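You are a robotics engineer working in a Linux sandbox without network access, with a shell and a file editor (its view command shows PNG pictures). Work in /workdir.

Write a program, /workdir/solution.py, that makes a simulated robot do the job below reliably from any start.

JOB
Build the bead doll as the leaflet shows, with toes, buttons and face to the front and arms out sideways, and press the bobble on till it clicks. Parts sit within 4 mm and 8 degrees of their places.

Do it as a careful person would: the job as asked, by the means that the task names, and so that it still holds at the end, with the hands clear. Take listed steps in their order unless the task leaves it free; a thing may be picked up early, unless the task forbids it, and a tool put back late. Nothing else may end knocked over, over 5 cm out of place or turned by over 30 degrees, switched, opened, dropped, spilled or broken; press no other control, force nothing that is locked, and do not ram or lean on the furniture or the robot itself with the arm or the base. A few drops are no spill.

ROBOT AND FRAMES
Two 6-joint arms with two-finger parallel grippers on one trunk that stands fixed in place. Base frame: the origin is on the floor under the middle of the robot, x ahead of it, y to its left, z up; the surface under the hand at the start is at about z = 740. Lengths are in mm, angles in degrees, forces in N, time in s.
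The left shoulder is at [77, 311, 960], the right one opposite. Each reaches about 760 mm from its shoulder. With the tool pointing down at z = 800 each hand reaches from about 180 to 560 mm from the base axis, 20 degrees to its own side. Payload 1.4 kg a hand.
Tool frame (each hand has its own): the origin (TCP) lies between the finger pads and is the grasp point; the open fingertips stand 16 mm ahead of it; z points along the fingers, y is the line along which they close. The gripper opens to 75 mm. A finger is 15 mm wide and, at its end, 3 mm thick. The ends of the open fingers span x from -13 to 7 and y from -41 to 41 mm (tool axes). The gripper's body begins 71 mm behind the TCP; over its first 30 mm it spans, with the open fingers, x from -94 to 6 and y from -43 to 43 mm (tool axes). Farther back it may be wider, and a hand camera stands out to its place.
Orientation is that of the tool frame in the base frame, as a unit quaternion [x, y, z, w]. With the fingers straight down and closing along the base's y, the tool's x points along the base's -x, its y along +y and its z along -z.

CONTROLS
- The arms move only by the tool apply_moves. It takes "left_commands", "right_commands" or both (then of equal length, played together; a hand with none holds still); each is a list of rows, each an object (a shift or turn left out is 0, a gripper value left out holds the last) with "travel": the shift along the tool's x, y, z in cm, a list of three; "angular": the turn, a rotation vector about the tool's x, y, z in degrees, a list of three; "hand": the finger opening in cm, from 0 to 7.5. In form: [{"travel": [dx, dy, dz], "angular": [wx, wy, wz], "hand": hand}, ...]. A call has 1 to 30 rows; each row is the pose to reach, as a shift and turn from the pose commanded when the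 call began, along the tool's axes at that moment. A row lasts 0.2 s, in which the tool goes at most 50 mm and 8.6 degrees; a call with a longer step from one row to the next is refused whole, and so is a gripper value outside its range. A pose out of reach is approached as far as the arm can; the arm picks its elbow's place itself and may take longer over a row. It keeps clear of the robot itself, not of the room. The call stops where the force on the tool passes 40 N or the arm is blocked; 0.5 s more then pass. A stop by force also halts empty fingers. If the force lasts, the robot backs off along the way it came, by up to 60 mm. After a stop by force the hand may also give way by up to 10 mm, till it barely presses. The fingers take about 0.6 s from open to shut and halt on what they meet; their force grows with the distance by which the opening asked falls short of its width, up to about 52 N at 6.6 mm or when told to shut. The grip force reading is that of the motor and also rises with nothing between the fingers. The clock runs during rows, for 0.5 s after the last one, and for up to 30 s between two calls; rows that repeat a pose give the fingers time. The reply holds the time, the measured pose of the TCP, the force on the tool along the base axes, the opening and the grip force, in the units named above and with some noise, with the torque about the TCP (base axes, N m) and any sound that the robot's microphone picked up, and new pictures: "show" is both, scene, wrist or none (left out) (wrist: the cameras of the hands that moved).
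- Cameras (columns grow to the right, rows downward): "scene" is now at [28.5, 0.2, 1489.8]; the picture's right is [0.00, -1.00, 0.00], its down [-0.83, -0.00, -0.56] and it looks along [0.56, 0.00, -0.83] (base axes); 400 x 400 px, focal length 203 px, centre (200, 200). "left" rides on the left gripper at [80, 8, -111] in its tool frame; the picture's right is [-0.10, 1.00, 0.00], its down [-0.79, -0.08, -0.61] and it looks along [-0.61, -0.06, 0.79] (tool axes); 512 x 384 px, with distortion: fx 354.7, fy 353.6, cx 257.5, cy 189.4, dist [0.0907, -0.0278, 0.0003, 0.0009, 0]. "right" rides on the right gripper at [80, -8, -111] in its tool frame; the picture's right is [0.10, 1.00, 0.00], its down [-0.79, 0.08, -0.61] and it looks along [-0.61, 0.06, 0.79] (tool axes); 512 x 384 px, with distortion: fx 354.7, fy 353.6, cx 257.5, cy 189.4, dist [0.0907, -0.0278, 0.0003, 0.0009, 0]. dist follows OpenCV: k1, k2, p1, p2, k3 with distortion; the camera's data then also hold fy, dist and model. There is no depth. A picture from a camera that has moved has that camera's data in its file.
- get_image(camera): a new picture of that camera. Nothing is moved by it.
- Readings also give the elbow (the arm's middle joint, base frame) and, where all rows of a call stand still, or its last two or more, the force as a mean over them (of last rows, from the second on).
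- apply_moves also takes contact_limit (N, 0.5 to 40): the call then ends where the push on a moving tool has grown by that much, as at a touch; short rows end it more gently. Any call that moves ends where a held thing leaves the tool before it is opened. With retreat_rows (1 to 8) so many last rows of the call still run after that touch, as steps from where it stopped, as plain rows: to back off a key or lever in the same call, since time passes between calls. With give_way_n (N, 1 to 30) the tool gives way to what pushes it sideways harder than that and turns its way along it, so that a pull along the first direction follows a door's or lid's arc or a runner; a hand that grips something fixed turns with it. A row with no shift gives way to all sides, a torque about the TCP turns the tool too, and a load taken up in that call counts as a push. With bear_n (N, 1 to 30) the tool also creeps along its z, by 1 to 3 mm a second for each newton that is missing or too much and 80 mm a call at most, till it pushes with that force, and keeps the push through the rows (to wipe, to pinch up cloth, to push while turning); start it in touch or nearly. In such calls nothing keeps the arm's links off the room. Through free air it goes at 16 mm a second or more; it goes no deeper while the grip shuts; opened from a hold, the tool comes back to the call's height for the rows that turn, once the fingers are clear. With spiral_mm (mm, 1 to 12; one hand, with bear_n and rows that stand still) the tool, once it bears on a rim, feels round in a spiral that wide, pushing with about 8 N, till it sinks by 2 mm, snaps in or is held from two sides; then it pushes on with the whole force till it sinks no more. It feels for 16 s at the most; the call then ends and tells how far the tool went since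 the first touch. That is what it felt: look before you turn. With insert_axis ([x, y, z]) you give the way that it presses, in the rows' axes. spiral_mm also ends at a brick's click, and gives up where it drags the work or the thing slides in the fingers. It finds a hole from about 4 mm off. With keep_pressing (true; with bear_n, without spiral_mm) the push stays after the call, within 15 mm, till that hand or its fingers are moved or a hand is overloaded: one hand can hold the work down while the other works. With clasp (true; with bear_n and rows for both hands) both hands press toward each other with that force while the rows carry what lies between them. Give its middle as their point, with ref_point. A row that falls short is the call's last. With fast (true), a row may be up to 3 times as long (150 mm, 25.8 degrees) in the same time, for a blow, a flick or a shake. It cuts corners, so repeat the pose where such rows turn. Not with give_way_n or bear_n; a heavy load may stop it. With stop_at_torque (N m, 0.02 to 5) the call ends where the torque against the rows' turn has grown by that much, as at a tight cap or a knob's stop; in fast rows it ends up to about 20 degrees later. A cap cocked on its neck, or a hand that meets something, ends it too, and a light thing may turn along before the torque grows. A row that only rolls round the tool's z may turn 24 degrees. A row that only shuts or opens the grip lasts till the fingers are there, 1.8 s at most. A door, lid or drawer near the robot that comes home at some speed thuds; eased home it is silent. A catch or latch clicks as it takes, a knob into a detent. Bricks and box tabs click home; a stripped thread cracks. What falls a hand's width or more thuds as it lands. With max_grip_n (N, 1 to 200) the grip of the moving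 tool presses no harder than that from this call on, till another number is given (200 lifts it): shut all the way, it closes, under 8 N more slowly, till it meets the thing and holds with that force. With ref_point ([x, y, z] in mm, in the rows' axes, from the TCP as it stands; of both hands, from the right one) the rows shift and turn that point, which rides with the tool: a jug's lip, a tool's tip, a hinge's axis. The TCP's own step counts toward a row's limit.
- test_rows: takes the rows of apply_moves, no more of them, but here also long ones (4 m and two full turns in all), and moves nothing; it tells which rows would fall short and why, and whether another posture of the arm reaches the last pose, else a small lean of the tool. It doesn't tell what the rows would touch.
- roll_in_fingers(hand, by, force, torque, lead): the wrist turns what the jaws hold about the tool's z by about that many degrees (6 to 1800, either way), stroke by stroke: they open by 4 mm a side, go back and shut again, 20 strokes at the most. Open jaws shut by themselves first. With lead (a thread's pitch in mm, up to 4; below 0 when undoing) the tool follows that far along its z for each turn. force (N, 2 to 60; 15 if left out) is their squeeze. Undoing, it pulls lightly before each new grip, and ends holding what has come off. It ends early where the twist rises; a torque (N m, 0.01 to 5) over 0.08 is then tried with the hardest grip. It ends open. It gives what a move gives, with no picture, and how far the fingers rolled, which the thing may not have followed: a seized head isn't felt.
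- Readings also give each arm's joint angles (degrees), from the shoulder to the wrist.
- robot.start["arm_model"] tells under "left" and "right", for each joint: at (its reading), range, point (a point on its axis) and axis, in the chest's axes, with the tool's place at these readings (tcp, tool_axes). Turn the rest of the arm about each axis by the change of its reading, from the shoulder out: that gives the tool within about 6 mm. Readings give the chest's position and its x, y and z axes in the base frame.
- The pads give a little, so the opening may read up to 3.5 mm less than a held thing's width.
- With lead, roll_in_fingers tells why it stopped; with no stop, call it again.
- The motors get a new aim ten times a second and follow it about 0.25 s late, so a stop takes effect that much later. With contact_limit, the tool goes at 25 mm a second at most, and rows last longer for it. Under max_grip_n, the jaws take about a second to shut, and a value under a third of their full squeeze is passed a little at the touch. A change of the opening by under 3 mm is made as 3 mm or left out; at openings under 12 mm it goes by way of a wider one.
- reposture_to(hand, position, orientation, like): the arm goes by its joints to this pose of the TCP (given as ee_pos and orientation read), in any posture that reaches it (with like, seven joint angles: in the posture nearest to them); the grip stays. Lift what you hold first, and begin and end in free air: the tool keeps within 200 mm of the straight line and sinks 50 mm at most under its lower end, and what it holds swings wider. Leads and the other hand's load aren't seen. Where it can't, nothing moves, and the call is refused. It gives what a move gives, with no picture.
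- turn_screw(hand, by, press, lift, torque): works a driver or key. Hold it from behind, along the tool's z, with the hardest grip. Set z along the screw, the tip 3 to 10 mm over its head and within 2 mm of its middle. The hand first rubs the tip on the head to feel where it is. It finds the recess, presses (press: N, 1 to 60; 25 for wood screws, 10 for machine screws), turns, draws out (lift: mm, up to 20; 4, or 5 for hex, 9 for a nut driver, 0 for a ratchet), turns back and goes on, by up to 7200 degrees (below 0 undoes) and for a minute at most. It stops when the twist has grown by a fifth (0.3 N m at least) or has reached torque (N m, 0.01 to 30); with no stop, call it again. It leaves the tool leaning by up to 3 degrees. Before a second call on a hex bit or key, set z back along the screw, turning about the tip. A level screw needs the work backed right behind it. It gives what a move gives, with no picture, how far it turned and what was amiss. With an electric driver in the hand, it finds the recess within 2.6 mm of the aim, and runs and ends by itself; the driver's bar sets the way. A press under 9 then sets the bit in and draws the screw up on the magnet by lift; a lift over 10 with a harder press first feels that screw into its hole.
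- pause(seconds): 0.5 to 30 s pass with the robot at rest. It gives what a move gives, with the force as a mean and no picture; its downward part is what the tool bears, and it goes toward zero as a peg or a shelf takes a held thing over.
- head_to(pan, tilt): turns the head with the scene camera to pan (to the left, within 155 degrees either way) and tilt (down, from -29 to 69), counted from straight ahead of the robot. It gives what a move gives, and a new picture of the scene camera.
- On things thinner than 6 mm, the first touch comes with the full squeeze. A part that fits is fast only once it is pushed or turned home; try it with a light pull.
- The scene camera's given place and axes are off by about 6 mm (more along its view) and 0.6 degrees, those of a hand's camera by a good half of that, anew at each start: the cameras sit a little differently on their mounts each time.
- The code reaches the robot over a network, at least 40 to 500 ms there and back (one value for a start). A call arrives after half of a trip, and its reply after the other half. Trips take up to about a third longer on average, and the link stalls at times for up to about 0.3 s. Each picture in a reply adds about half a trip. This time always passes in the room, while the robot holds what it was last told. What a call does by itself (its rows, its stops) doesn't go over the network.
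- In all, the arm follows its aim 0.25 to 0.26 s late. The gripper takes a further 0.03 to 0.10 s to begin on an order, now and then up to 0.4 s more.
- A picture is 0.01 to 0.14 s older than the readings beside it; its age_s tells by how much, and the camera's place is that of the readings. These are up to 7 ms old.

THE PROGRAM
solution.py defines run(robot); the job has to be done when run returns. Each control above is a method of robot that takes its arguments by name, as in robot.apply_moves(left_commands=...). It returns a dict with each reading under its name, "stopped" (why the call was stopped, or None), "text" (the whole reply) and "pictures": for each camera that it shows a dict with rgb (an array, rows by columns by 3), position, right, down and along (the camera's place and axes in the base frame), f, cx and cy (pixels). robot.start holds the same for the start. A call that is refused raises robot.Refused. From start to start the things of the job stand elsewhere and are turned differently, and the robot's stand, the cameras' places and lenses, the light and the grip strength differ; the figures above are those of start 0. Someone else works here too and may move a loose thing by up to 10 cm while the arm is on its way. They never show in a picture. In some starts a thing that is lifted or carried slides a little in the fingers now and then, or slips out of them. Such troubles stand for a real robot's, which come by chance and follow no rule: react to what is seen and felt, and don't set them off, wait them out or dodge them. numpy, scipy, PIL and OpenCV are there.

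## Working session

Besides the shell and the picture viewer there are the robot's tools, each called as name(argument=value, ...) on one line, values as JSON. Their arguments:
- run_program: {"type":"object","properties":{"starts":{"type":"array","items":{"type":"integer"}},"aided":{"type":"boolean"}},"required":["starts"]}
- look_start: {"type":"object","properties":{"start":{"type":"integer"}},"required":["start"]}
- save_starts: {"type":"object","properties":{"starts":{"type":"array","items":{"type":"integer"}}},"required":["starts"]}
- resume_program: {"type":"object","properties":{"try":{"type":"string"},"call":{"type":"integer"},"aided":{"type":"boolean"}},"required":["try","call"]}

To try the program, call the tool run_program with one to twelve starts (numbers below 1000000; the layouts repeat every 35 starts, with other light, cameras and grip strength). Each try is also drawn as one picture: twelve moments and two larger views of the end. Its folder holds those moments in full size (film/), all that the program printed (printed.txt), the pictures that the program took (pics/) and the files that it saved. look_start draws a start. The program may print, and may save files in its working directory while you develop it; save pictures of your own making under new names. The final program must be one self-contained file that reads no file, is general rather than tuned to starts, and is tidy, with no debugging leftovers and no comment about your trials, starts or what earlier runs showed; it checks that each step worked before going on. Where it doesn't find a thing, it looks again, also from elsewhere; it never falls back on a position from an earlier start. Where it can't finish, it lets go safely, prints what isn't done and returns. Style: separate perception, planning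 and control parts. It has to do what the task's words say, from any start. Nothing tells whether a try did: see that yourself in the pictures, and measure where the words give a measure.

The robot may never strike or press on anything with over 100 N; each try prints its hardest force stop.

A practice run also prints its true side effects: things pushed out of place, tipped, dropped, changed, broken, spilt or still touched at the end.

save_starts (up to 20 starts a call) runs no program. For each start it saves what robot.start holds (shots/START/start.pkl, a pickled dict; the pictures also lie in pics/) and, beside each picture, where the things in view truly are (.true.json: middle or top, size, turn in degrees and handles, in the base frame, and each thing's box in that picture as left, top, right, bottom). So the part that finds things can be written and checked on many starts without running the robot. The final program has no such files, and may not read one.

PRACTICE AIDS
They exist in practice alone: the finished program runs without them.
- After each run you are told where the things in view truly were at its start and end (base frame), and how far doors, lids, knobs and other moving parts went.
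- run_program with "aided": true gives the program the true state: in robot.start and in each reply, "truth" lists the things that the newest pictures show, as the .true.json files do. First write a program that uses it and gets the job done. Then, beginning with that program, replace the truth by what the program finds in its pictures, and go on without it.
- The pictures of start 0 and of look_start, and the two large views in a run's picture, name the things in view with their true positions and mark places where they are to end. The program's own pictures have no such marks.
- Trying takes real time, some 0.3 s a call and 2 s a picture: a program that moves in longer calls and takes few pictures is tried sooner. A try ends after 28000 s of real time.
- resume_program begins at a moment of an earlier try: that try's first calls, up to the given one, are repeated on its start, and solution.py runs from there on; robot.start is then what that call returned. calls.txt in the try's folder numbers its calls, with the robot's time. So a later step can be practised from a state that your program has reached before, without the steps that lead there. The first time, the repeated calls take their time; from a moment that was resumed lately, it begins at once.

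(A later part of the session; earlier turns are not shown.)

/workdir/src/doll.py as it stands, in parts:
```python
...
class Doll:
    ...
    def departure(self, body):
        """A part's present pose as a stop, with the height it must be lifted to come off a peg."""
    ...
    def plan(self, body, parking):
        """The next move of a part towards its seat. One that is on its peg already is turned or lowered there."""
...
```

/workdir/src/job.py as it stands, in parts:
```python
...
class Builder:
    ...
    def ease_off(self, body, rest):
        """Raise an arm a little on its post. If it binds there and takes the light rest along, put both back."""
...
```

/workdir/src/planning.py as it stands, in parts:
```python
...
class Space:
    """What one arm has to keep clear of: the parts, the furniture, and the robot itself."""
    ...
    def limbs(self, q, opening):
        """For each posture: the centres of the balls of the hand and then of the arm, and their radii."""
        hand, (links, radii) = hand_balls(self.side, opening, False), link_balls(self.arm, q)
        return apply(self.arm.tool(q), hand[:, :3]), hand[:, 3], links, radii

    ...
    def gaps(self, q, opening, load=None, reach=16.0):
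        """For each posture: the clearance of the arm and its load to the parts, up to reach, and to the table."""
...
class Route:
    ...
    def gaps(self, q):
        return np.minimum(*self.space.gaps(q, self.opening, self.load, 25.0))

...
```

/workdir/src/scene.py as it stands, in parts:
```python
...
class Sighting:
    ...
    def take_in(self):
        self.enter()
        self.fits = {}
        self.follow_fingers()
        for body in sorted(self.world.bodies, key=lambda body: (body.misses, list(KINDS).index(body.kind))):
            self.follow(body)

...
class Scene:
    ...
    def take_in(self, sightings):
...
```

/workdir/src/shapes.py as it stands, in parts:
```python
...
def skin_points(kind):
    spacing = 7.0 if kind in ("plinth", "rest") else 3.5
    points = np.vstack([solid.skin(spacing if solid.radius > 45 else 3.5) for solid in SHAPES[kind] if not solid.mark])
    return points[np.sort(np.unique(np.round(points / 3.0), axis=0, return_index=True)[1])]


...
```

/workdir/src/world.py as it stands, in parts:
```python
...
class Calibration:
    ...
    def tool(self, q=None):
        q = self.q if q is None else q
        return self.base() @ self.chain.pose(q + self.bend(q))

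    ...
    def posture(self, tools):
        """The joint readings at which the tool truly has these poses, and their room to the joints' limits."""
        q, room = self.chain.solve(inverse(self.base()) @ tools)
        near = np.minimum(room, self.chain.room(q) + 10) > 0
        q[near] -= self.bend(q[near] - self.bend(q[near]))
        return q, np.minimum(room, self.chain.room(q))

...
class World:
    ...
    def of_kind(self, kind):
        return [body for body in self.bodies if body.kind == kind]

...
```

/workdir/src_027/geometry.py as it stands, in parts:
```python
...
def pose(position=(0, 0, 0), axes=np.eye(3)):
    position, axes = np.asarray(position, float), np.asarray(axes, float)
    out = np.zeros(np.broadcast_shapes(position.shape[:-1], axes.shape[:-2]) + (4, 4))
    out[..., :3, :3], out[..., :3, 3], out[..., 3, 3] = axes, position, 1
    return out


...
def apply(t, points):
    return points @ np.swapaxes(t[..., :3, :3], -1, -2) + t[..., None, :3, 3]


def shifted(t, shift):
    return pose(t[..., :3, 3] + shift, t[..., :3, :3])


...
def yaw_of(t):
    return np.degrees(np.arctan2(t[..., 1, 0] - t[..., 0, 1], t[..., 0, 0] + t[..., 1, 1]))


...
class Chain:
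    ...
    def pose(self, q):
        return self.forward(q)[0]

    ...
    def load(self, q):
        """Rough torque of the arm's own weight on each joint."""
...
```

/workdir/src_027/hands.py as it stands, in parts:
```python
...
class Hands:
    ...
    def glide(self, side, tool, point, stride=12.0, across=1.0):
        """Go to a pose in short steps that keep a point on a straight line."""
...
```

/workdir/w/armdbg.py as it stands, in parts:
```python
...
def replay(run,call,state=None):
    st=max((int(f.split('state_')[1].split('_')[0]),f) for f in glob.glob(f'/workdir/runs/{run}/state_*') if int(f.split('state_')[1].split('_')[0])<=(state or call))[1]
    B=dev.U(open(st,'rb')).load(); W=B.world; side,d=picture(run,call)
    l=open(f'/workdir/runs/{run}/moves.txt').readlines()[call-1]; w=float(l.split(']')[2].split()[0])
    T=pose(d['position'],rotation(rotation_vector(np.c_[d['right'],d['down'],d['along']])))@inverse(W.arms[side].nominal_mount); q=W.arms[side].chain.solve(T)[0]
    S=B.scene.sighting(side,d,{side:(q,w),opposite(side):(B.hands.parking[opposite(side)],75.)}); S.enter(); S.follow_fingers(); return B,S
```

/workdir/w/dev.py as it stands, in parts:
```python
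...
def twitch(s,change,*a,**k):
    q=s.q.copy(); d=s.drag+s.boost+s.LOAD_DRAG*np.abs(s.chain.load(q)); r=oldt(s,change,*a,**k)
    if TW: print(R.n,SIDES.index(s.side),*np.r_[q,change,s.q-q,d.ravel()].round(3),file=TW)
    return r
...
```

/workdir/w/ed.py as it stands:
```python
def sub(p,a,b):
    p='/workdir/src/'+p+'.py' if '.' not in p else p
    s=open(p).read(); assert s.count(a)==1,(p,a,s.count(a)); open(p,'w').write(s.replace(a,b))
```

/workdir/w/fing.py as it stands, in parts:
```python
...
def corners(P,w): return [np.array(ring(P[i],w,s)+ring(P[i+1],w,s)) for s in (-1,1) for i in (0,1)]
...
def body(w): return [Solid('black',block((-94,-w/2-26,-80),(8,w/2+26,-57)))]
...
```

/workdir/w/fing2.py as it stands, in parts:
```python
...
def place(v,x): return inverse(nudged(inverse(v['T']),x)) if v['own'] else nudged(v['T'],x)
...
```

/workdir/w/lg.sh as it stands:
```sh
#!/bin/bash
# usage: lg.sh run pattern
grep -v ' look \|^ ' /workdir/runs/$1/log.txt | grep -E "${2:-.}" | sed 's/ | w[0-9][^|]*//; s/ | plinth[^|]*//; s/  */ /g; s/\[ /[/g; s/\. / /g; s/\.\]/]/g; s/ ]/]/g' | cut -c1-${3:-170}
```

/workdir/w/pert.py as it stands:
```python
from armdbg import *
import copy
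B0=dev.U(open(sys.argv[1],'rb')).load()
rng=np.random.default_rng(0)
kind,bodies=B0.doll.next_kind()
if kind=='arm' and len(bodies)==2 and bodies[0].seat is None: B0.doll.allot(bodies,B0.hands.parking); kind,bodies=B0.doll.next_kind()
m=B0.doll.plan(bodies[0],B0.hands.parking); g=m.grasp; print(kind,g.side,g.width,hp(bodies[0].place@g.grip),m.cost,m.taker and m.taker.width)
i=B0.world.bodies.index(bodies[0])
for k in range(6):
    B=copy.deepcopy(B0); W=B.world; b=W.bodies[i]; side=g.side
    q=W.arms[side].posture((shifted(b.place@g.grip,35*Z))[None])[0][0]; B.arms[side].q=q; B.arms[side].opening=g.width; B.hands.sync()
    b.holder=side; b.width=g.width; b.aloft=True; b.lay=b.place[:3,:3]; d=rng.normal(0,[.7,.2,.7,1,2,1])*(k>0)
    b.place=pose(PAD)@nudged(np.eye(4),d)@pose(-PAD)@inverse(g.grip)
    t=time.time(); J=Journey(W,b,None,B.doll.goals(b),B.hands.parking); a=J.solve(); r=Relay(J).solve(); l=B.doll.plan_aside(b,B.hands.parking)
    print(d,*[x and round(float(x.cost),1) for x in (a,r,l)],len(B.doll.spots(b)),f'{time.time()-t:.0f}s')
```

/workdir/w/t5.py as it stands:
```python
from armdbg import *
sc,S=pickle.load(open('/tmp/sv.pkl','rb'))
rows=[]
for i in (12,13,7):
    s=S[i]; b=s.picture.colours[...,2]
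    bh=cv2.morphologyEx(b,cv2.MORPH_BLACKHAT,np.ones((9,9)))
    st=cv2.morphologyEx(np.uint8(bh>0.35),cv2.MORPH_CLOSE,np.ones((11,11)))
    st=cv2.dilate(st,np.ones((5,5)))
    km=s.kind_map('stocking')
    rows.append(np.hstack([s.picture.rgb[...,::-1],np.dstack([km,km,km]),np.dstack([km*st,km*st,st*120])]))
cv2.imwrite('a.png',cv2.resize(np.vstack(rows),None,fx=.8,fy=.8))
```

```bash
cd /workdir/w; export OMP_NUM_THREADS=1 OPENBLAS_NUM_THREADS=1; sed -e 's/^    t=time.time().*/    for st in B.doll.goals(b):\n        sp=Space(W,side,[b],B.hands.parking[opposite(side)]); T=shifted(st.place@inverse(b.place),np.outer([0,1,2,4,8,20],Z)); print(k,*sp.gaps(W.arms[side].posture(T)[0],g.width+4,reach=10.))/; /^    print(d/d' pert.py > t5.py; python t5.py ../runs/029_start16/state_34_shoe.pkl
```

```text
shoe right 20.4 h11p45 2.8159065213451173 None
0 [-0.6 -0.5 -1.2 -0.4 -0.7  0.8] [17.9 18.9 19.9 21.9 25.9 37.9]
0 [2.1 2.4 2.2 2.8 4.  5.5] [17.8 18.8 19.8 21.8 25.8 37.8]
1 [-1.3 -0.7 -0.7 -1.  -0.6  0.5] [18. 19. 20. 22. 26. 38.]
1 [0.7 0.5 0.2 0.9 2.1 4.4] [17.9 18.9 19.9 21.9 25.9 37.9]
2 [-1.4 -0.8 -0.5 -1.2 -0.5  0.8] [16.1 17.1 18.1 20.1 24.1 36.1]
2 [0.4 1.3 1.9 1.5 3.5 5.2] [16.1 17.1 18.1 20.1 24.1 36.1]
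3 [-0.7 -0.7 -1.3 -0.7 -0.7 -0.1] [17.8 18.8 19.8 21.8 25.8 37.8]
3 [2.4 2.2 2.1 2.8 3.8 5.6] [17.8 18.8 19.8 21.8 25.8 37.8]
4 [-1.2 -1.  -0.6 -1.3 -1.   0.7] [17.8 18.8 19.8 21.8 25.8 37.8]
4 [0.8 0.8 0.4 1.  2.4 4.4] [17.8 18.8 19.8 21.8 25.8 37.8]
5 [-1.  -0.5 -0.6 -0.7 -0.3  0.6] [17.3 18.3 19.3 21.3 25.3 37.3]
5 [1.6 2.5 3.2 3.4 4.7 6. ] [17.2 18.2 19.2 21.2 25.2 37.2]
```

```bash
cd /workdir/w; export OMP_NUM_THREADS=1 OPENBLAS_NUM_THREADS=1; python - <<'E'
from ed import sub
sub('planning','''        extra = np.where(gaps > 0.7, 4 / np.maximum(gaps, 0.1) + falls, np.inf)
''','''        extra = np.where(gaps > (-0.5 if self.body.holder else 0.7), 4 / np.maximum(gaps, 0.25) + falls, np.inf)
''')
sub('planning','np.where(table > 0.6, gaps, 0)','np.where(table > 0.6, gaps, -1)')
E
./lg.sh 029_start28 'released|checked|trouble|wiggle|held up|pressed|eased|handed|search|found' 150; ./lg.sh 029_start33 'trouble|wiggle|held up|eased|handed|search|found' 150 | head -8;  ./lg.sh 029_start24 'trouble|wiggle|held up|eased|handed|search|found' 150 | head -4
```

```text
[96] released shoe est [469.7 85.7 756] y-38.7 t0.2 | true [472.8 95.5 756] y-38 t0
[160] released shoe est [492.6 67.6 756.3] y-39.4 t0.3 | true [496 76.4 756] y-39 t0
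[235] released stocking est [469.9 86.7 770.8] y-30.4 t0.1 | true [473 95 771] y-92 t0
[300] released stocking est [492.9 67.3 771.1] y30.6 t0.1 | true [496 76 771] y16 t0
[361] released skirt est [481.7 77.5 807.1] y-37.1 t0.3 | true [485 86 807] y141 t0
[422] released flounce est [481.2 77.3 847.4] y21.3 t0.2 | true [484 86 847] y-98 t0
[472] released sash est [481.2 77.3 862.5] y-69.7 t1.1 | true [484 86 862] y141 t0
[539] released bodice est [481.8 76.9 871.2] y-39.2 t0.4 | true [484 85 871] y-39 t0
[563] eased rest est [617.6 -72.5 740.2] y45.2 t0.1 | true [620 -65 740] y-135 t0 0.13385226563946162
[603] handed over arm est [343.9 111.1 961.3] y-49.3 t39.0 | true [360.0, 116.0, 953.0] y-58 t38
[632] released arm est [501.7 59 890.5] y-42.0 t3.5 | true [503.6 68.6 891.4] y-41 t4
[635] checked arm est [501.4 59.6 890.9] y-42.4 t3.7 | true [503.6 68.6 891.4] y-41 t4
[653] eased rest est [616.7 -72.1 740] y44.9 t0.3 | true [619 -65 740] y-135 t0 0.06086190976498074
[691] handed over arm est [406.6 -62.9 964.1] y124.7 t99.1 | true [403.0, -44.0, 974.0] y-114 t98
[721] handed over arm est [433 -38.7 898.9] y137.9 t109.8 | true [430.0, -23.0, 910.0] y-89 t109
[754] released arm est [460.5 95 890.6] y141.7 t3.1 | true [464.7 102.8 890.4] y142 t2
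[759] checked arm est [460.9 95.3 890.7] y142.9 t1.9 | true [464.7 102.8 890.4] y142 t2
[786] released arm est [502.6 59.1 890.4] y-38.7 t3.2 | true [504.3 69.2 891.4] y-38 t3
[789] checked arm est [502.5 59.5 890.6] y-39.7 t3.0 | true [504.3 69.2 891.4] y-38 t3
[843] released ruff est [481.2 77.3 907] y62.0 t0.3 | true [485 86 907] y126 t0
[901] released head est [480.6 77.1 915.6] y-38.0 t0.5 | true [484 85 915] y-39 t0
[903] checked head est [480.6 77.3 915.1] y-38.6 t0.6 | true [484 85 915] y-39 t0
[940] released wig est [365.1 -34.2 740] y2.1 t0.0 | true [368 -25 740] y2 t0
[999] released wig est [481 77.4 921] y-39.9 t0.5 | true [485 85 921] y-40 t0
[1001] checked wig est [481 77 920.9] y-39.9 t0.5 | true [485 85 921] y-40 t0
[1047] released hat est [480.6 78.2 954.8] y50.8 t0.3 | true [484 85 954] y-62 t0
[1049] checked shoe est [469.8 87.9 756.3] y-38.6 t1.0 | true [473 95.4 756] y-39 t0
[1049] checked bodice est [481.2 77.5 870.9] y-40.5 t0.6 | true [484 85 870] y-41 t0
[1049] checked shoe est [493.1 69.1 756.2] y-37.7 t0.9 | true [495.8 76.5 756] y-38 t0
[1051] checked wig est [481 77 920.8] y-40.3 t0.5 | true [485 85 920] y-40 t0
[1051] checked hat est [480.9 77.9 954.6] y50.9 t0.3 | true [484 85 954] y-62 t0
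[1051] checked head est [480.6 77.2 915] y-39.4 t0.2 | true [484 85 914] y-39 t0
[1054] checked arm est [460.8 94.6 890.7] y143.0 t3.8 | true [465.7 101.8 891.4] y142 t5
[1057] checked arm est [501.5 59.8 890.6] y-40.7 t3.5 | true [503.3 69.2 891.4] y-38 t5
[1107] pressed bobble est [482 76.4 972.1] y11.2 t0.5 | true [485 85 975] y158 t1
[1113] released bobble est [481.5 77 972.4] y11.2 t0.1 | true [485 85 972] y158 t0
[1117] checked bobble est [482 76.7 972.2] y11.9 t0.2 | true [485 85 972] y158 t0
[1119] checked shoe est [470 87.5 756.3] y-38.9 t1.0 | true [473 95.4 756] y-39 t0
[1119] checked bodice est [481.7 76.8 870.8] y-40.4 t0.4 | true [485 85 870] y-41 t0
[1119] checked shoe est [493.3 68.6 756.2] y-37.9 t0.9 | true [495.8 76.5 756] y-38 t0
[1121] checked wig est [481.7 76 920.6] y-40.2 t0.4 | true [485 85 920] y-40 t0
[1121] checked hat est [481.5 76.5 954.5] y50.8 t0.0 | true [484 85 954] y-62 t0
[1121] checked bobble est [481.9 76.8 972.2] y11.9 t0.1 | true [485 85 972] y158 t0
[1121] checked head est [481.2 76.4 914.8] y-39.1 t0.2 | true [484 85 914] y-39 t0
[1124] checked arm est [461.4 94.2 890.7] y142.9 t3.7 | true [465.7 101.8 891.4] y142 t5
[1127] checked arm est [501.9 59.4 890.5] y-40.5 t3.9 | true [503.3 68.2 891.4] y-38 t5
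[37] trouble the left arm was stopped: out of reach
[83] released shoe est [372.2 160.5 757.5] y-54.7 t0.7 | true [371.8 163.4 756] y-55 t0
[135] released shoe est [354.4 185.7 756.4] y-53.3 t0.8 | true [353.6 188.7 756] y-53 t0
[188] released stocking est [354.3 185.9 772.2] y55.9 t0.1 | true [354 188 771] y78 t0
[239] released stocking est [371.5 161.3 771] y16.2 t0.2 | true [372 163 771] y163 t0
[264] trouble the left hand is held up
[316] released skirt est [363.6 173.9 808.8] y-53.1 t0.6 | true [364 176 807] y-54 t0
[361] released arm est [373.4 346.6 751.9] y-89.7 t95.4 | true [388.0, 346.0, 748.0] y-63 t95
[90] released shoe est [470.4 64.7 756.1] y-48.1 t0.2 | true [470.9 62.5 756] y-47 t0
[141] released shoe est [450.2 87.2 756.7] y-50.9 t0.4 | true [451.4 85 756] y-51 t0
[206] released stocking est [450.7 87.3 770.8] y41.0 t0.1 | true [452 85 771] y-136 t0
[264] released stocking est [470.4 64.7 770.9] y60.7 t0.3 | true [472 63 771] y63 t0
```

```bash
cd /workdir/w; ./lg.sh 029_start33 . 190 | sed -n '2,8p'; ./lg.sh 029_start33 . 190 | awk '/===== skirt/{f=1} f' | head -14; sed -n '35,38p;255,266p' ../runs/029_start33/moves.txt | cut -c1-220; cat ../src/control.py
```

```text
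[34] ===== shoe cpu 28 wall 96 pics 14 mem 265
[34] plan shoe est [198.6 70.5 740] y42.7 t0.0 | true [198.5 72.9 740] y43 t0 | left w20.4 h-37p-20>h-132p-20 cost 3.4 drop 0.0 to [373.1 161.2 756.1]
[37] trouble the left arm was stopped: out of reach
[37] plan shoe est [198.6 70.5 740] y42.7 t0.0 | true [198.5 72.9 740] y43 t0 | left w39.8 h43p-20>h-52p-20 cost 5.0 drop 0.0 to [373.1 161.2 756.1]
[49] before closing shoe est [198.7 70.5 740] y43.0 t0.0 | true [198.5 72.9 740] y43 t0
[51] closed shoe est [199.3 69.9 740] y43.6 t0.8 | true [199.5 72.9 740] y43 t1
[51] plan shoe est [199.3 69.9 740] y43.6 t0.8 | true [199.5 72.9 740] y43 t1| left w39.8 h43p-19>h-53p-19 cost 2.5 drop 0.0 to [373.1 161.2 756.1]
[239] ===== skirt cpu 61 wall 493 pics 65 mem 266
[239] plan skirt est [176.1 358.7 740.1] y2.2 t0.1 | true [176 360 740] y2 t0 | left w5.8 h-18p-0>h-74p0 cost 4.3 drop 0.0 to [363 173.6 806.8]
[255] before closing skirt est [176.1 358.8 740.1] y2.1 t0.1 | true [176 360 740] y2 t0
[257] closed skirt est [176 358.7 740.1] y2.2 t0.0 | true [176 360 740] y2 t0
[257] plan skirt est [176 358.7 740.1] y2.2 t0.0 | true [176 360 740] y2 t0| left w5.8 h-18p-0>h-74p0 cost 1.3 drop 0.0 to [362.9 173.7 806.8]
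[264] trouble the left hand is held up
[264] plan skirt est [176.9 358.9 757.1] y2.1 t0.2 | true [176 360 740] y2 t0| left w5.8 h-18p0>h-74p0 cost 1.3 drop 0.0 to [362.9 173.7 806.8]
[266] hover skirt est [359.5 172.1 848.5] y-56.2 t1.5 | true [361 176 846] y-55 t2
[296] aligned skirt est [363.5 173.1 827.7] y-53.6 t1.8 | true [366 174 828] y-54 t2
[303] entered skirt est [363.2 173.4 816.4] y-54.3 t1.1 | true [365 176 815] y-54 t1
[307] lowered skirt est [363.3 174.1 808.6] y-54.0 t0.4 | true [363 177 810] y-54 t1
[316] released skirt est [363.6 173.9 808.8] y-53.1 t0.6 | true [364 176 807] y-54 t0
[316] ===== flounce cpu 68 wall 606 pics 76 mem 266
[316] plan arm est [460.9 104.4 764] y-21.8 t88.7 | true [470.0, 118.0, 762.0] y-6 t89 | left w14.8 h-6p4>h-65p-5 cost 5.7 drop 0.0 to [238.2 75.2 751.3]
35 apply_moves left 3 {} [231.7, 469.6, 1030.5] [0.1, 0.6, -0.2] 35.0 0.0 None {'left_mean force': [-0.1, 0.01, -0.21], 'right_mean force': [0.04, 0.53, -0.31], "left joints allow a turn about the tool's z of": [100.0, -
36 apply_moves left 19 {} [187.7, 60.6, 821.6] [0.0, 0.0, 0.5] 35.0 0.0 None {'left hand out of reach, approached as far as the arm can': "row 17 (row 17: the arm would meet the robot's body; short by 18.0 mm and 0.0 deg
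37 reposture_to left 0 {'hand': 'left', 'position': [187.7, 60.6, 821.6], 'orientation': [0.306, 0.937, 0.022, -0.166], 'like': [53.9, 34.8, 0.0, 103.3, 59.1, 81.0, 16.3]} [187.6, 60.6, 821.3] [0.2, 0.1, 0.0] 35.0 0.1 No
38 apply_moves left 3 {} [187.6, 60.6, 821.3] [-0.2, 0.3, -0.1] 54.0 0.0 None {'left_mean force': [-0.23, 0.31, 0.11], 'right_mean force': [0.07, 0.25, -0.27], "left joints allow a turn about the tool's z of": [0.0, -70.
255 apply_moves left 1 {'show': 'wrist'} [176.0, 361.8, 875.5] [-0.5, 1.3, -0.2] 11.7 0.0 None {'left_mean force': [-0.18, 0.79, -0.39], 'right_mean force': [-0.21, 0.06, -0.33], "left joints allow a turn about the tool'
256 apply_moves left 3 {'max_grip_n': 30.0} [176.1, 361.7, 875.5] [0.1, 1.0, -0.1] 4.9 30.2 None {'left_mean force': [-0.28, 0.69, -0.19], 'right_mean force': [-0.2, -0.12, -0.24], "left joints allow a turn about the too
257 apply_moves left 1 {'show': 'wrist'} [176.1, 361.7, 875.5] [-0.4, 0.2, -0.2] 4.9 30.1 None {'left_mean force': [-0.19, 0.57, -0.2], 'right_mean force': [-0.22, 0.13, 0.03], "left joints allow a turn about the tool's 
258 apply_moves left 6 {} [178.9, 362.2, 887.1] [-0.7, -0.5, -0.4] 4.9 30.4 None {"left joints allow a turn about the tool's z of": [70.0, -20.0]}
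259 apply_moves left 7 {} [178.0, 361.9, 892.4] [0.8, 1.4, -9.7] 4.9 30.6 None {"left joints allow a turn about the tool's z of": [70.0, -20.0]}
260 apply_moves left 5 {} [176.0, 361.4, 893.0] [1.8, 1.8, -9.5] 4.9 29.5 None {"left joints allow a turn about the tool's z of": [70.0, -20.0]}
261 apply_moves left 5 {} [174.7, 360.7, 893.3] [1.0, 1.9, -8.7] 4.9 29.6 None {"left joints allow a turn about the tool's z of": [70.0, -20.0]}
262 apply_moves left 4 {} [176.9, 361.8, 892.4] [-1.7, 1.0, -11.7] 4.9 30.1 None {"left joints allow a turn about the tool's z of": [70.0, -20.0]}
263 apply_moves left 5 {} [174.8, 360.6, 893.2] [-0.2, 1.9, -10.7] 4.9 28.7 None {"left joints allow a turn about the tool's z of": [70.0, -20.0]}
264 apply_moves left 5 {} [176.7, 361.3, 892.7] [-1.9, 0.8, -11.1] 4.9 29.9 None {"left joints allow a turn about the tool's z of": [70.0, -20.0]}
265 apply_moves left 16 {} [358.2, 171.5, 982.2] [0.3, -0.1, -0.5] 4.9 29.9 None {"left joints allow a turn about the tool's z of": [70.0, -170.0]}
266 apply_moves left 1 {'show': 'wrist'} [358.9, 171.2, 982.2] [0.3, -0.3, -0.8] 4.9 29.5 None {'left_mean force': [0.35, -0.24, -0.66], 'right_mean force': [-0.1, -0.39, -0.23], "left joints allow a turn about the tool'
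from shapes import *
# ---- begin
# ======================================================================================
# Control: moving an arm with soft, sticky joints. Poses here are as the motors read them.
# ======================================================================================
class Trouble(Exception):
    """A step did not go as planned; the caller may look again and retry."""


class Arm:
    # How far the command must lead a joint before it follows, going up and going down, and more for each N m of load.
    DRAG = np.array([[0.52, 0.43, 0.35, 0.5, 0.85, 0.8], [0.52, 0.66, 0.7, 0.6, 0.85, 0.8]])
    LOAD_DRAG = np.array([0.0, 0.105, 0.1, 0.5, 0.55, 0.0])
    # Scatter of the smallest step that each joint can make.
    SCATTER = np.array([0.08, 0.16, 0.2, 0.14, 0.1, 0.1])
    # Torque of each joint, in N m, for a degree by which the command leads it.
    STIFFNESS = np.array([1.4, 1.4, 1.4, 0.175, 0.175, 0.175])
    SUBSETS = [np.flatnonzero(pick) for pick in np.ndindex(*[2] * 6) if any(pick)]

    def __init__(self, robot, side):
        self.robot, self.side = robot, side
        self.chain = Chain(robot.start, side)
        self.drag, self.boost, self.heard = self.DRAG.copy(), np.zeros((2, 6)), ""
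        self.read(robot.start)
        self.resynchronise()

    def read(self, reply):
        """Take the joint angles from a reply, refined by the tool's pose, which is read more finely."""
        q = np.array(reply[self.side + "_joint angles"])[Chain.JOINTS]
        tool, slope = self.chain.pose(q), self.chain.jacobian(q)
        axes = Rotation.from_quat(reply[self.side + "_orientation"]).as_matrix()
        miss = np.r_[reply[self.side + "_ee_pos"] - tool[:3, 3], rotation_vector(axes @ tool[:3, :3].T), np.zeros(6)]
        noise = np.repeat([0.1, 0.12, 0.05, 0.05], 3)
        self.q = q + np.linalg.lstsq(np.vstack([slope, np.eye(6)]) / noise[:, None], miss / noise, rcond=None)[0]
        self.opening, self.reply = reply[self.side + "_width"], reply

    def rows(self, postures):
        steps = step_between(self.aim_pose, self.chain.pose(np.array(postures)))
        return [{"travel": list(step[:3] / 10), "angular": list(step[3:])} for step in steps]

    def spaced(self, postures, stride=40.0, twist=7.5):
        """The way through these postures, filled in so that no row is too long."""
        filled = []
        for a, b in zip(postures, postures[1:]):
            count = 1
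            while True:
                way = np.linspace(a, b, count + 1)
                tools = self.chain.pose(way)
                steps = step_between(tools[:-1], tools[1:])
                excess = max(np.linalg.norm(steps[:, :3], axis=1).max() / stride,
                             np.linalg.norm(steps[:, 3:], axis=1).max() / twist, np.abs(b - a).max() / count / 10)
                if excess <= 1:
                    break
                count = max(count + 1, int(count * excess))
            filled.extend(way[1:])
        return filled

    def send(self, postures, opening=None, **options):
        """Command these postures one after the other, and note the sounds that are heard."""
        postures = self.spaced([self.aim, *np.clip(postures, self.chain.low + 0.3, self.chain.high - 0.3)], 48, 8.3)
        for first in range(0, len(postures), 30):
            batch = postures[first:first + 30]
            rows = self.rows(batch)
            if opening is not None:
                rows = [dict(row, hand=float(np.clip(opening, 0, OPEN)) / 10) for row in rows]
            reply = self.robot.apply_moves(**{self.side + "_commands": rows}, **options)
            self.read(reply)
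            self.aim, self.aim_pose = batch[-1], self.chain.pose(batch[-1])
            self.heard += str(reply.get("heard") or "")
            if reply["stopped"] or "out of reach" in reply["text"]:
                self.resynchronise()
                if reply["stopped"] or np.abs(self.q - batch[-1]).max() > 4:
                    raise Trouble(f"the {self.side} arm was stopped: {reply['stopped'] or 'out of reach'}")
                return self.send(postures[first + 30:], opening, **options) if postures[first + 30:] else None

    def resynchronise(self):
        """At the start and after a stop the commanded pose is unknown: command the pose that is read."""
        position, orientation, joints = (self.reply[f"{self.side}_{key}"]
                                         for key in ("ee_pos", "orientation", "joint angles"))
        self.aim = self.q.copy()
        self.aim_pose = pose(position, Rotation.from_quat(orientation).as_matrix())
        try:
            self.read(self.robot.reposture_to(hand=self.side, position=position, orientation=orientation, like=joints))
        except self.robot.Refused:
            pass

    def slack(self, q):
        """The command under which the joints stay at q."""
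        return q + (self.drag[0] - self.drag[1]) / 2

    def lead(self, q, motion):
        """The commands under which the joints pass q with that motion."""
        drag = self.drag + self.boost + self.LOAD_DRAG * np.abs(self.chain.load(q))[:, None]
        share = np.clip(np.abs(motion) / 0.03, 0, 1)
        return self.slack(q) * (1 - share) + share * (q + np.where(motion > 0, drag[:, 0], -drag[:, 1]))

    def follow(self, way, stride=40.0, opening=None, **options):
        """Go through the postures, leading each joint by its friction, and relax at the end."""
        way = np.array([self.q, *self.spaced([self.q, *way], stride, min(7.5, stride / 2))])
        way = np.insert(way, -1, (way[-2] + 2 * way[-1]) / 3, axis=0)
        rows, self.boost = self.lead(way[1:], np.diff(way, axis=0)), np.zeros((2, 6))
        self.send([*rows, self.slack(way[-1])], opening, **options)

    def twitch(self, change):
        """Move some joints a little, and learn from how far they went. One that sticks is led farther next time."""
        before, boost = self.q, self.boost
        self.follow([before + change], stride=3.0)
        for joint in np.flatnonzero(np.abs(change) > 0.05):
            way, wanted = (int(change[joint] < 0), joint), abs(change[joint])
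            short = wanted - (self.q - before)[joint] * np.sign(change[joint])
            if short > wanted - 0.12:
                self.boost[way] = min(boost[way] + min(wanted, 0.35), 1.0)
            else:
                self.drag[way] += 0.25 * np.clip(short + boost[way], -0.4, 0.4)
        self.drag = np.clip(self.drag, self.DRAG - 0.5, self.DRAG + 0.7)

    def miss(self, goal, point):
        """Shift and turn that bring a point that rides with the tool to its place at the goal posture."""
        tool, target = self.chain.pose(self.q), self.chain.pose(goal)
        return np.r_[apply(target, point[None])[0] - apply(tool, point[None])[0],
                     rotation_vector(target[:3, :3] @ tool[:3, :3].T)]

    def step(self, goal, point, across, upward, angle):
        """One twitch towards the goal, with no more joints than are worth their scatter."""
        scale = 1 / np.array([across, across, upward, angle, angle, angle])
        miss = scale * self.miss(goal, point)
        slope = scale[:, None] * self.chain.jacobian((self.q + goal) / 2, apply(self.chain.pose((self.q + goal) / 2), point[None])[0])
        best, change = np.inf, np.zeros(6)
        for joints in self.SUBSETS:
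            steps = np.linalg.lstsq(slope[:, joints], miss, rcond=None)[0]
            left = miss - slope[:, joints] @ steps
            cost = left @ left + ((slope[:, joints] * self.SCATTER[joints]) ** 2).sum()
            if cost < best:
                best, change = cost, np.zeros(6)
                change[joints] = steps
        self.twitch(change)

    def settle(self, goal, point, across, upward, angle, tries=12):
        """Twitch until the point is at its place within the tolerances; return the miss as a share of them."""
        for attempt in range(tries + 1):
            miss = self.miss(goal, point)
            worst = max(np.hypot(*miss[:2]) / across, abs(miss[2]) / upward, np.linalg.norm(miss[3:]) / angle)
            if worst < 1 + 0.04 * attempt or attempt == tries:
                return worst
            self.step(goal, point, across, upward, angle)

    def wiggle(self, goal, radius):
        """Go round a posture in small level circles, which lets a hole slide down the tip of a peg."""
        circles = shifted(self.chain.pose(goal), radius * turn(Z, np.arange(0.0, 720.0, 40.0))[:, :, 0])
        self.follow([*self.chain.solve(circles)[0], goal])

    def press(self, point, most, sound):
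        """Push a point that rides with the tool straight down, harder and harder, until that sound is heard.
        Each joint is led by just the torque that the push needs, for the soft wrist would otherwise swing aside."""
        start, trim = self.chain.pose(self.q), np.zeros(6)
        first = apply(start, point[None])[0]
        for force in np.arange(0.0, most, 1.5):
            moved = apply(self.chain.pose(self.q), point[None])[0] - first
            if sound in self.heard or np.hypot(*moved[:2]) > 6 or moved[2] < -14:
                break
            slope, goal = self.chain.jacobian(self.q, first + moved), self.chain.solve(shifted(start, Z * moved[2]))[0]
            trim += 0.7 * (goal - self.q)
            sinking = np.linalg.solve(slope, np.r_[-Z, 0, 0, 0])
            command = self.lead(goal[None], sinking[None])[0] - force * np.degrees(slope[2]) / 1000 / self.STIFFNESS + trim
            self.send([*np.linspace(self.aim, command, 4)[1:], command, command])
        self.send(np.linspace(self.aim, self.slack(self.q), 8)[1:])

    def set_fingers(self, opening, force=None):
        options = {} if force is None else {"max_grip_n": force}
        self.send([self.aim] * 3, opening, **options)

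    def picture(self):
        self.send([self.aim], show="wrist")
        return self.reply["pictures"][self.side]
```

```bash
cd /workdir/w; export OMP_NUM_THREADS=1 OPENBLAS_NUM_THREADS=1; cat > t5.py <<'E'
from armdbg import *
B=dev.U(open('../runs/029_start33/state_239_skirt.pkl','rb')).load(); W=B.world; b=W.of_kind('skirt')[0]
m=B.doll.plan(b,B.hands.parking); T=b.place@m.grasp.grip; print(hp(T),T[:3,3],m.cost)
sp=Space(W,'left',[b])
for h in (0,10,17,25,35):
    q=W.arms['left'].posture(shifted(T,Z*h)[None])[0]
    hand,hr,links,lr=sp.limbs(q,10.)
    own=(np.linalg.norm(hand[:, :, None] - links[:, None, :], axis=-1) - hr[:, None] - lr)[0]
    i,j=np.unravel_index(own[:,:8].argmin(),own[:,:8].shape)
    print(h,q[0],W.arms['left'].chain.pose(q)[0,:3,3],own[:,:8].min().round(1),i,j,hand[0,i],links[0,j],sp.gaps(q,10.),own[:,8:12].min())
E
python t5.py; grep -h "robot's body\|meet" ../runs/029_start33/moves.txt | cut -c1-420 | head -3; ls ../runs/029_start33/film
```

```text
h-18p-0 [176.2 358.7 875.6] 4.282430195766139
0 [-18.8 -22.7 146.1  54.   88.4 -35.7] [177.2 361.9 876.7] 7.7 15 2 [185.4 337.9 943.6] [ 91.  302.3 956.1] (array([1.9]), array([62.9])) 67.62097705697948
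10 [-18.7 -23.6 144.2  56.8  88.4 -35.7] [177.3 361.7 886.7] 7.0 15 2 [185.4 337.9 953.6] [ 91.  302.3 956.1] (array([3.]), array([62.9])) 65.92177834523918
17 [-18.7 -24.1 142.8  58.7  88.4 -35.6] [177.3 361.6 893.7] 7.0 15 2 [185.4 337.9 960.6] [ 91.  302.3 956.1] (array([3.]), array([62.9])) 64.74129405499875
25 [-18.7 -24.6 141.3  60.8  88.4 -35.6] [177.4 361.5 901.8] 7.7 15 2 [185.4 337.9 968.6] [ 91.  302.3 956.1] (array([3.7]), array([62.9])) 63.401769626162974
35 [-18.6 -25.1 139.2  63.4  88.4 -35.5] [177.4 361.4 911.8] 9.4 15 2 [185.4 337.9 978.6] [ 91.  302.2 956.1] (array([5.4]), array([62.9])) 61.742123176596664
36 apply_moves left 19 {} [187.7, 60.6, 821.6] [0.0, 0.0, 0.5] 35.0 0.0 None {'left hand out of reach, approached as far as the arm can': "row 17 (row 17: the arm would meet the robot's body; short by 18.0 mm and 0.0 degrees)", "left joints allow a turn about the tool's z of": [0.0, -70.0]}
00_0s.png
01_42s.png
02_104s.png
03_149s.png
04_209s.png
05_303s.png
06_383s.png
07_529s.png
08_735s.png
09_911s.png
10_1065s.png
11_1185s.png
```

```bash
cd /workdir/w; export OMP_NUM_THREADS=1 OPENBLAS_NUM_THREADS=1; python - <<'E'
from armdbg import *
B=dev.U(open('../runs/029_start33/state_239_skirt.pkl','rb')).load(); c=B.arms['left'].chain; print(c.low,c.high)
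for l in open('../runs/029_start33/twitch.txt'):
    v=l.split()
    if 257<int(v[0])<266: a=np.array(v[2:],float); print(v[0],a[:6],a[6:12].round(2),a[12:18].round(2))
E
sed -n '258,262p' ../runs/029_start33/calls.txt | cut -c1-300
```

```text
[-148.  -88.    2.  -88.    2. -118.] [173. 118. 175.  88. 178. 118.]
258 [-19.  -22.5 146.3  54.   88.2 -36.1] [ 0.   0.  -2.7  3.3  0.   0.1] [ 0.1  0.1 -2.8  3.   0.   0.2]
259 [-18.9 -22.4 143.5  57.   88.2 -35.9] [ 0.  -2.  -1.7  3.4  0.   0. ] [-0.  -1.1 -0.7  1.4 -0.  -0. ]
260 [-18.9 -23.5 142.8  58.4  88.1 -35.9] [ 0.  -2.8  0.   1.8  0.  -0.2] [-0.1 -1.9  0.8  0.  -0.  -0.1]
261 [-19.  -25.4 143.6  58.5  88.1 -36. ] [ 0.  -2.5  0.   1.7  0.   0. ] [ 0.  -1.5  0.6 -0.  -0.1  0. ]
262 [-19.  -26.9 144.2  58.4  88.1 -36. ] [ 0.   2.5 -2.5  2.   0.  -0.2] [-0.   2.8 -1.1  0.1  0.1 -0. ]
263 [-19.  -24.1 143.1  58.5  88.1 -36. ] [ 0.1 -2.9  0.   1.7  0.   0. ] [ 0.2 -2.1  0.9  0.1  0.   0. ]
264 [-18.8 -26.2 144.   58.6  88.1 -36. ] [-0.1  1.8 -2.2  1.8  0.   0. ] [ 0.1  2.  -0.8  0.   0.1  0.1]
258 514.7 s apply_moves
259 516.7 s apply_moves
260 518.3 s apply_moves
261 519.9 s apply_moves
262 521.5 s apply_moves
```

```bash
cd /workdir/w; python - <<'E'
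import cv2,numpy as np,glob
a=cv2.imread('../runs/029_start33/film/07_529s.png'); b=cv2.imread('../runs/029_start33/film/00_0s.png'); print(a.shape)
z=[cv2.imread(f) for f in sorted(glob.glob('../runs/029_start33/z/02[45]*.png'))][-3:]
top=np.hstack([a,b]); 
cv2.imwrite('a.png',top)
E
```

```text
(400, 640, 3)
```

View /workdir/w/a.png

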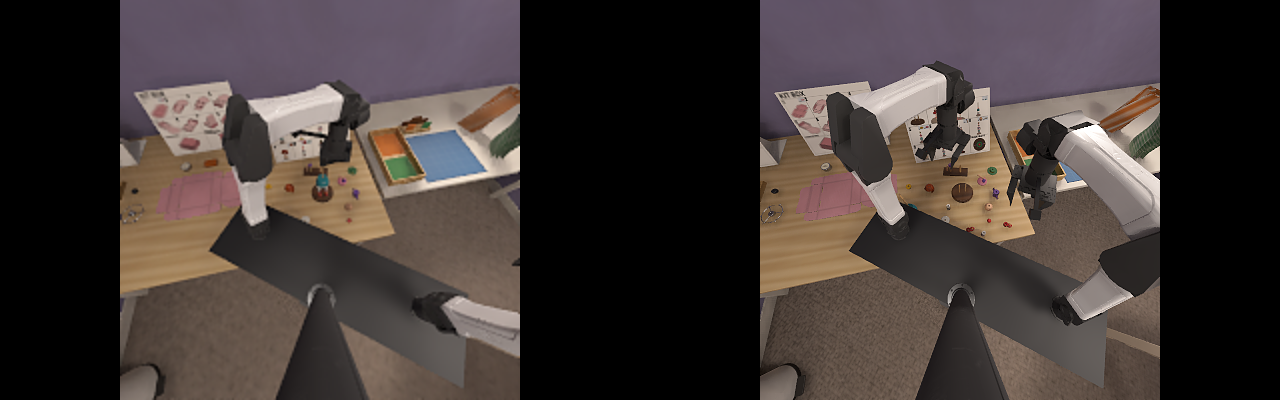

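```bash
cd /workdir/w; export OMP_NUM_THREADS=1 OPENBLAS_NUM_THREADS=1; python - <<'E'
from ed import sub
sub('job','''        """Take a held part straight up off the table or off its peg."""
        hands, side, stop = self.hands, body.holder, self.doll.departure(body)
        body.aloft, above = not stop.peg, shifted(hands.tool(side), Z * stop.rise)
        if stop.peg and stop.peg[0].kind == "rest":
            self.ease_off(body, stop.peg[0])
''','''        """Take a held part up off the table or off its peg, and out from under the robot's stand."""
        hands, side, stop = self.hands, body.holder, self.doll.departure(body)
        body.aloft, above = not stop.peg, shifted(hands.tool(side), Z * stop.rise)
        overhang = STAND.corners[:, 0].max() + 8 - apply(stop.place, skin_points(body.kind))[:, 0].min()
        if stop.peg and stop.peg[0].kind == "rest":
            self.ease_off(body, stop.peg[0])
        elif not stop.peg and overhang > 0:
            for ahead in (0, overhang):
                hands.glide(side, shifted(above, X * ahead + Z * (9 - stop.rise)), body.place[:3, 3], across=3.0)
            above = shifted(above, X * overhang)
''')
E
grep -n "^X, Y, Z\|^X" ../src/geometry.py; cat > t5.py <<'E'
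from armdbg import *
for call in (449,452,460,472,505,508):
    B,S=replay('029_start24',call,442); b=B.world.of_kind('bodice')[0]
    if call>452: break
    t=time.time(); S.take_in(); print(call,yaw_of(b.place),b.faced,S.fits[b].quality if b in S.fits else None,time.time()-t)
E
python t5.py; python fake.py 33 & python fake.py 16; wait
```

```text
7:X, Y, Z = np.eye(3)
449 -61.3856787807155 False 0.8079437613487244 0.3475174903869629
452 -61.35631626709275 False 0.7483567595481873 0.3651890754699707
16 t73 looks 224 skir:Ll bodi:R* arm:L=Rl(8) arm:Rl arm:L []
33 t76 looks 221 skir:Ll arm:L* arm:Ll=R(7) arm:R arm:L []
```

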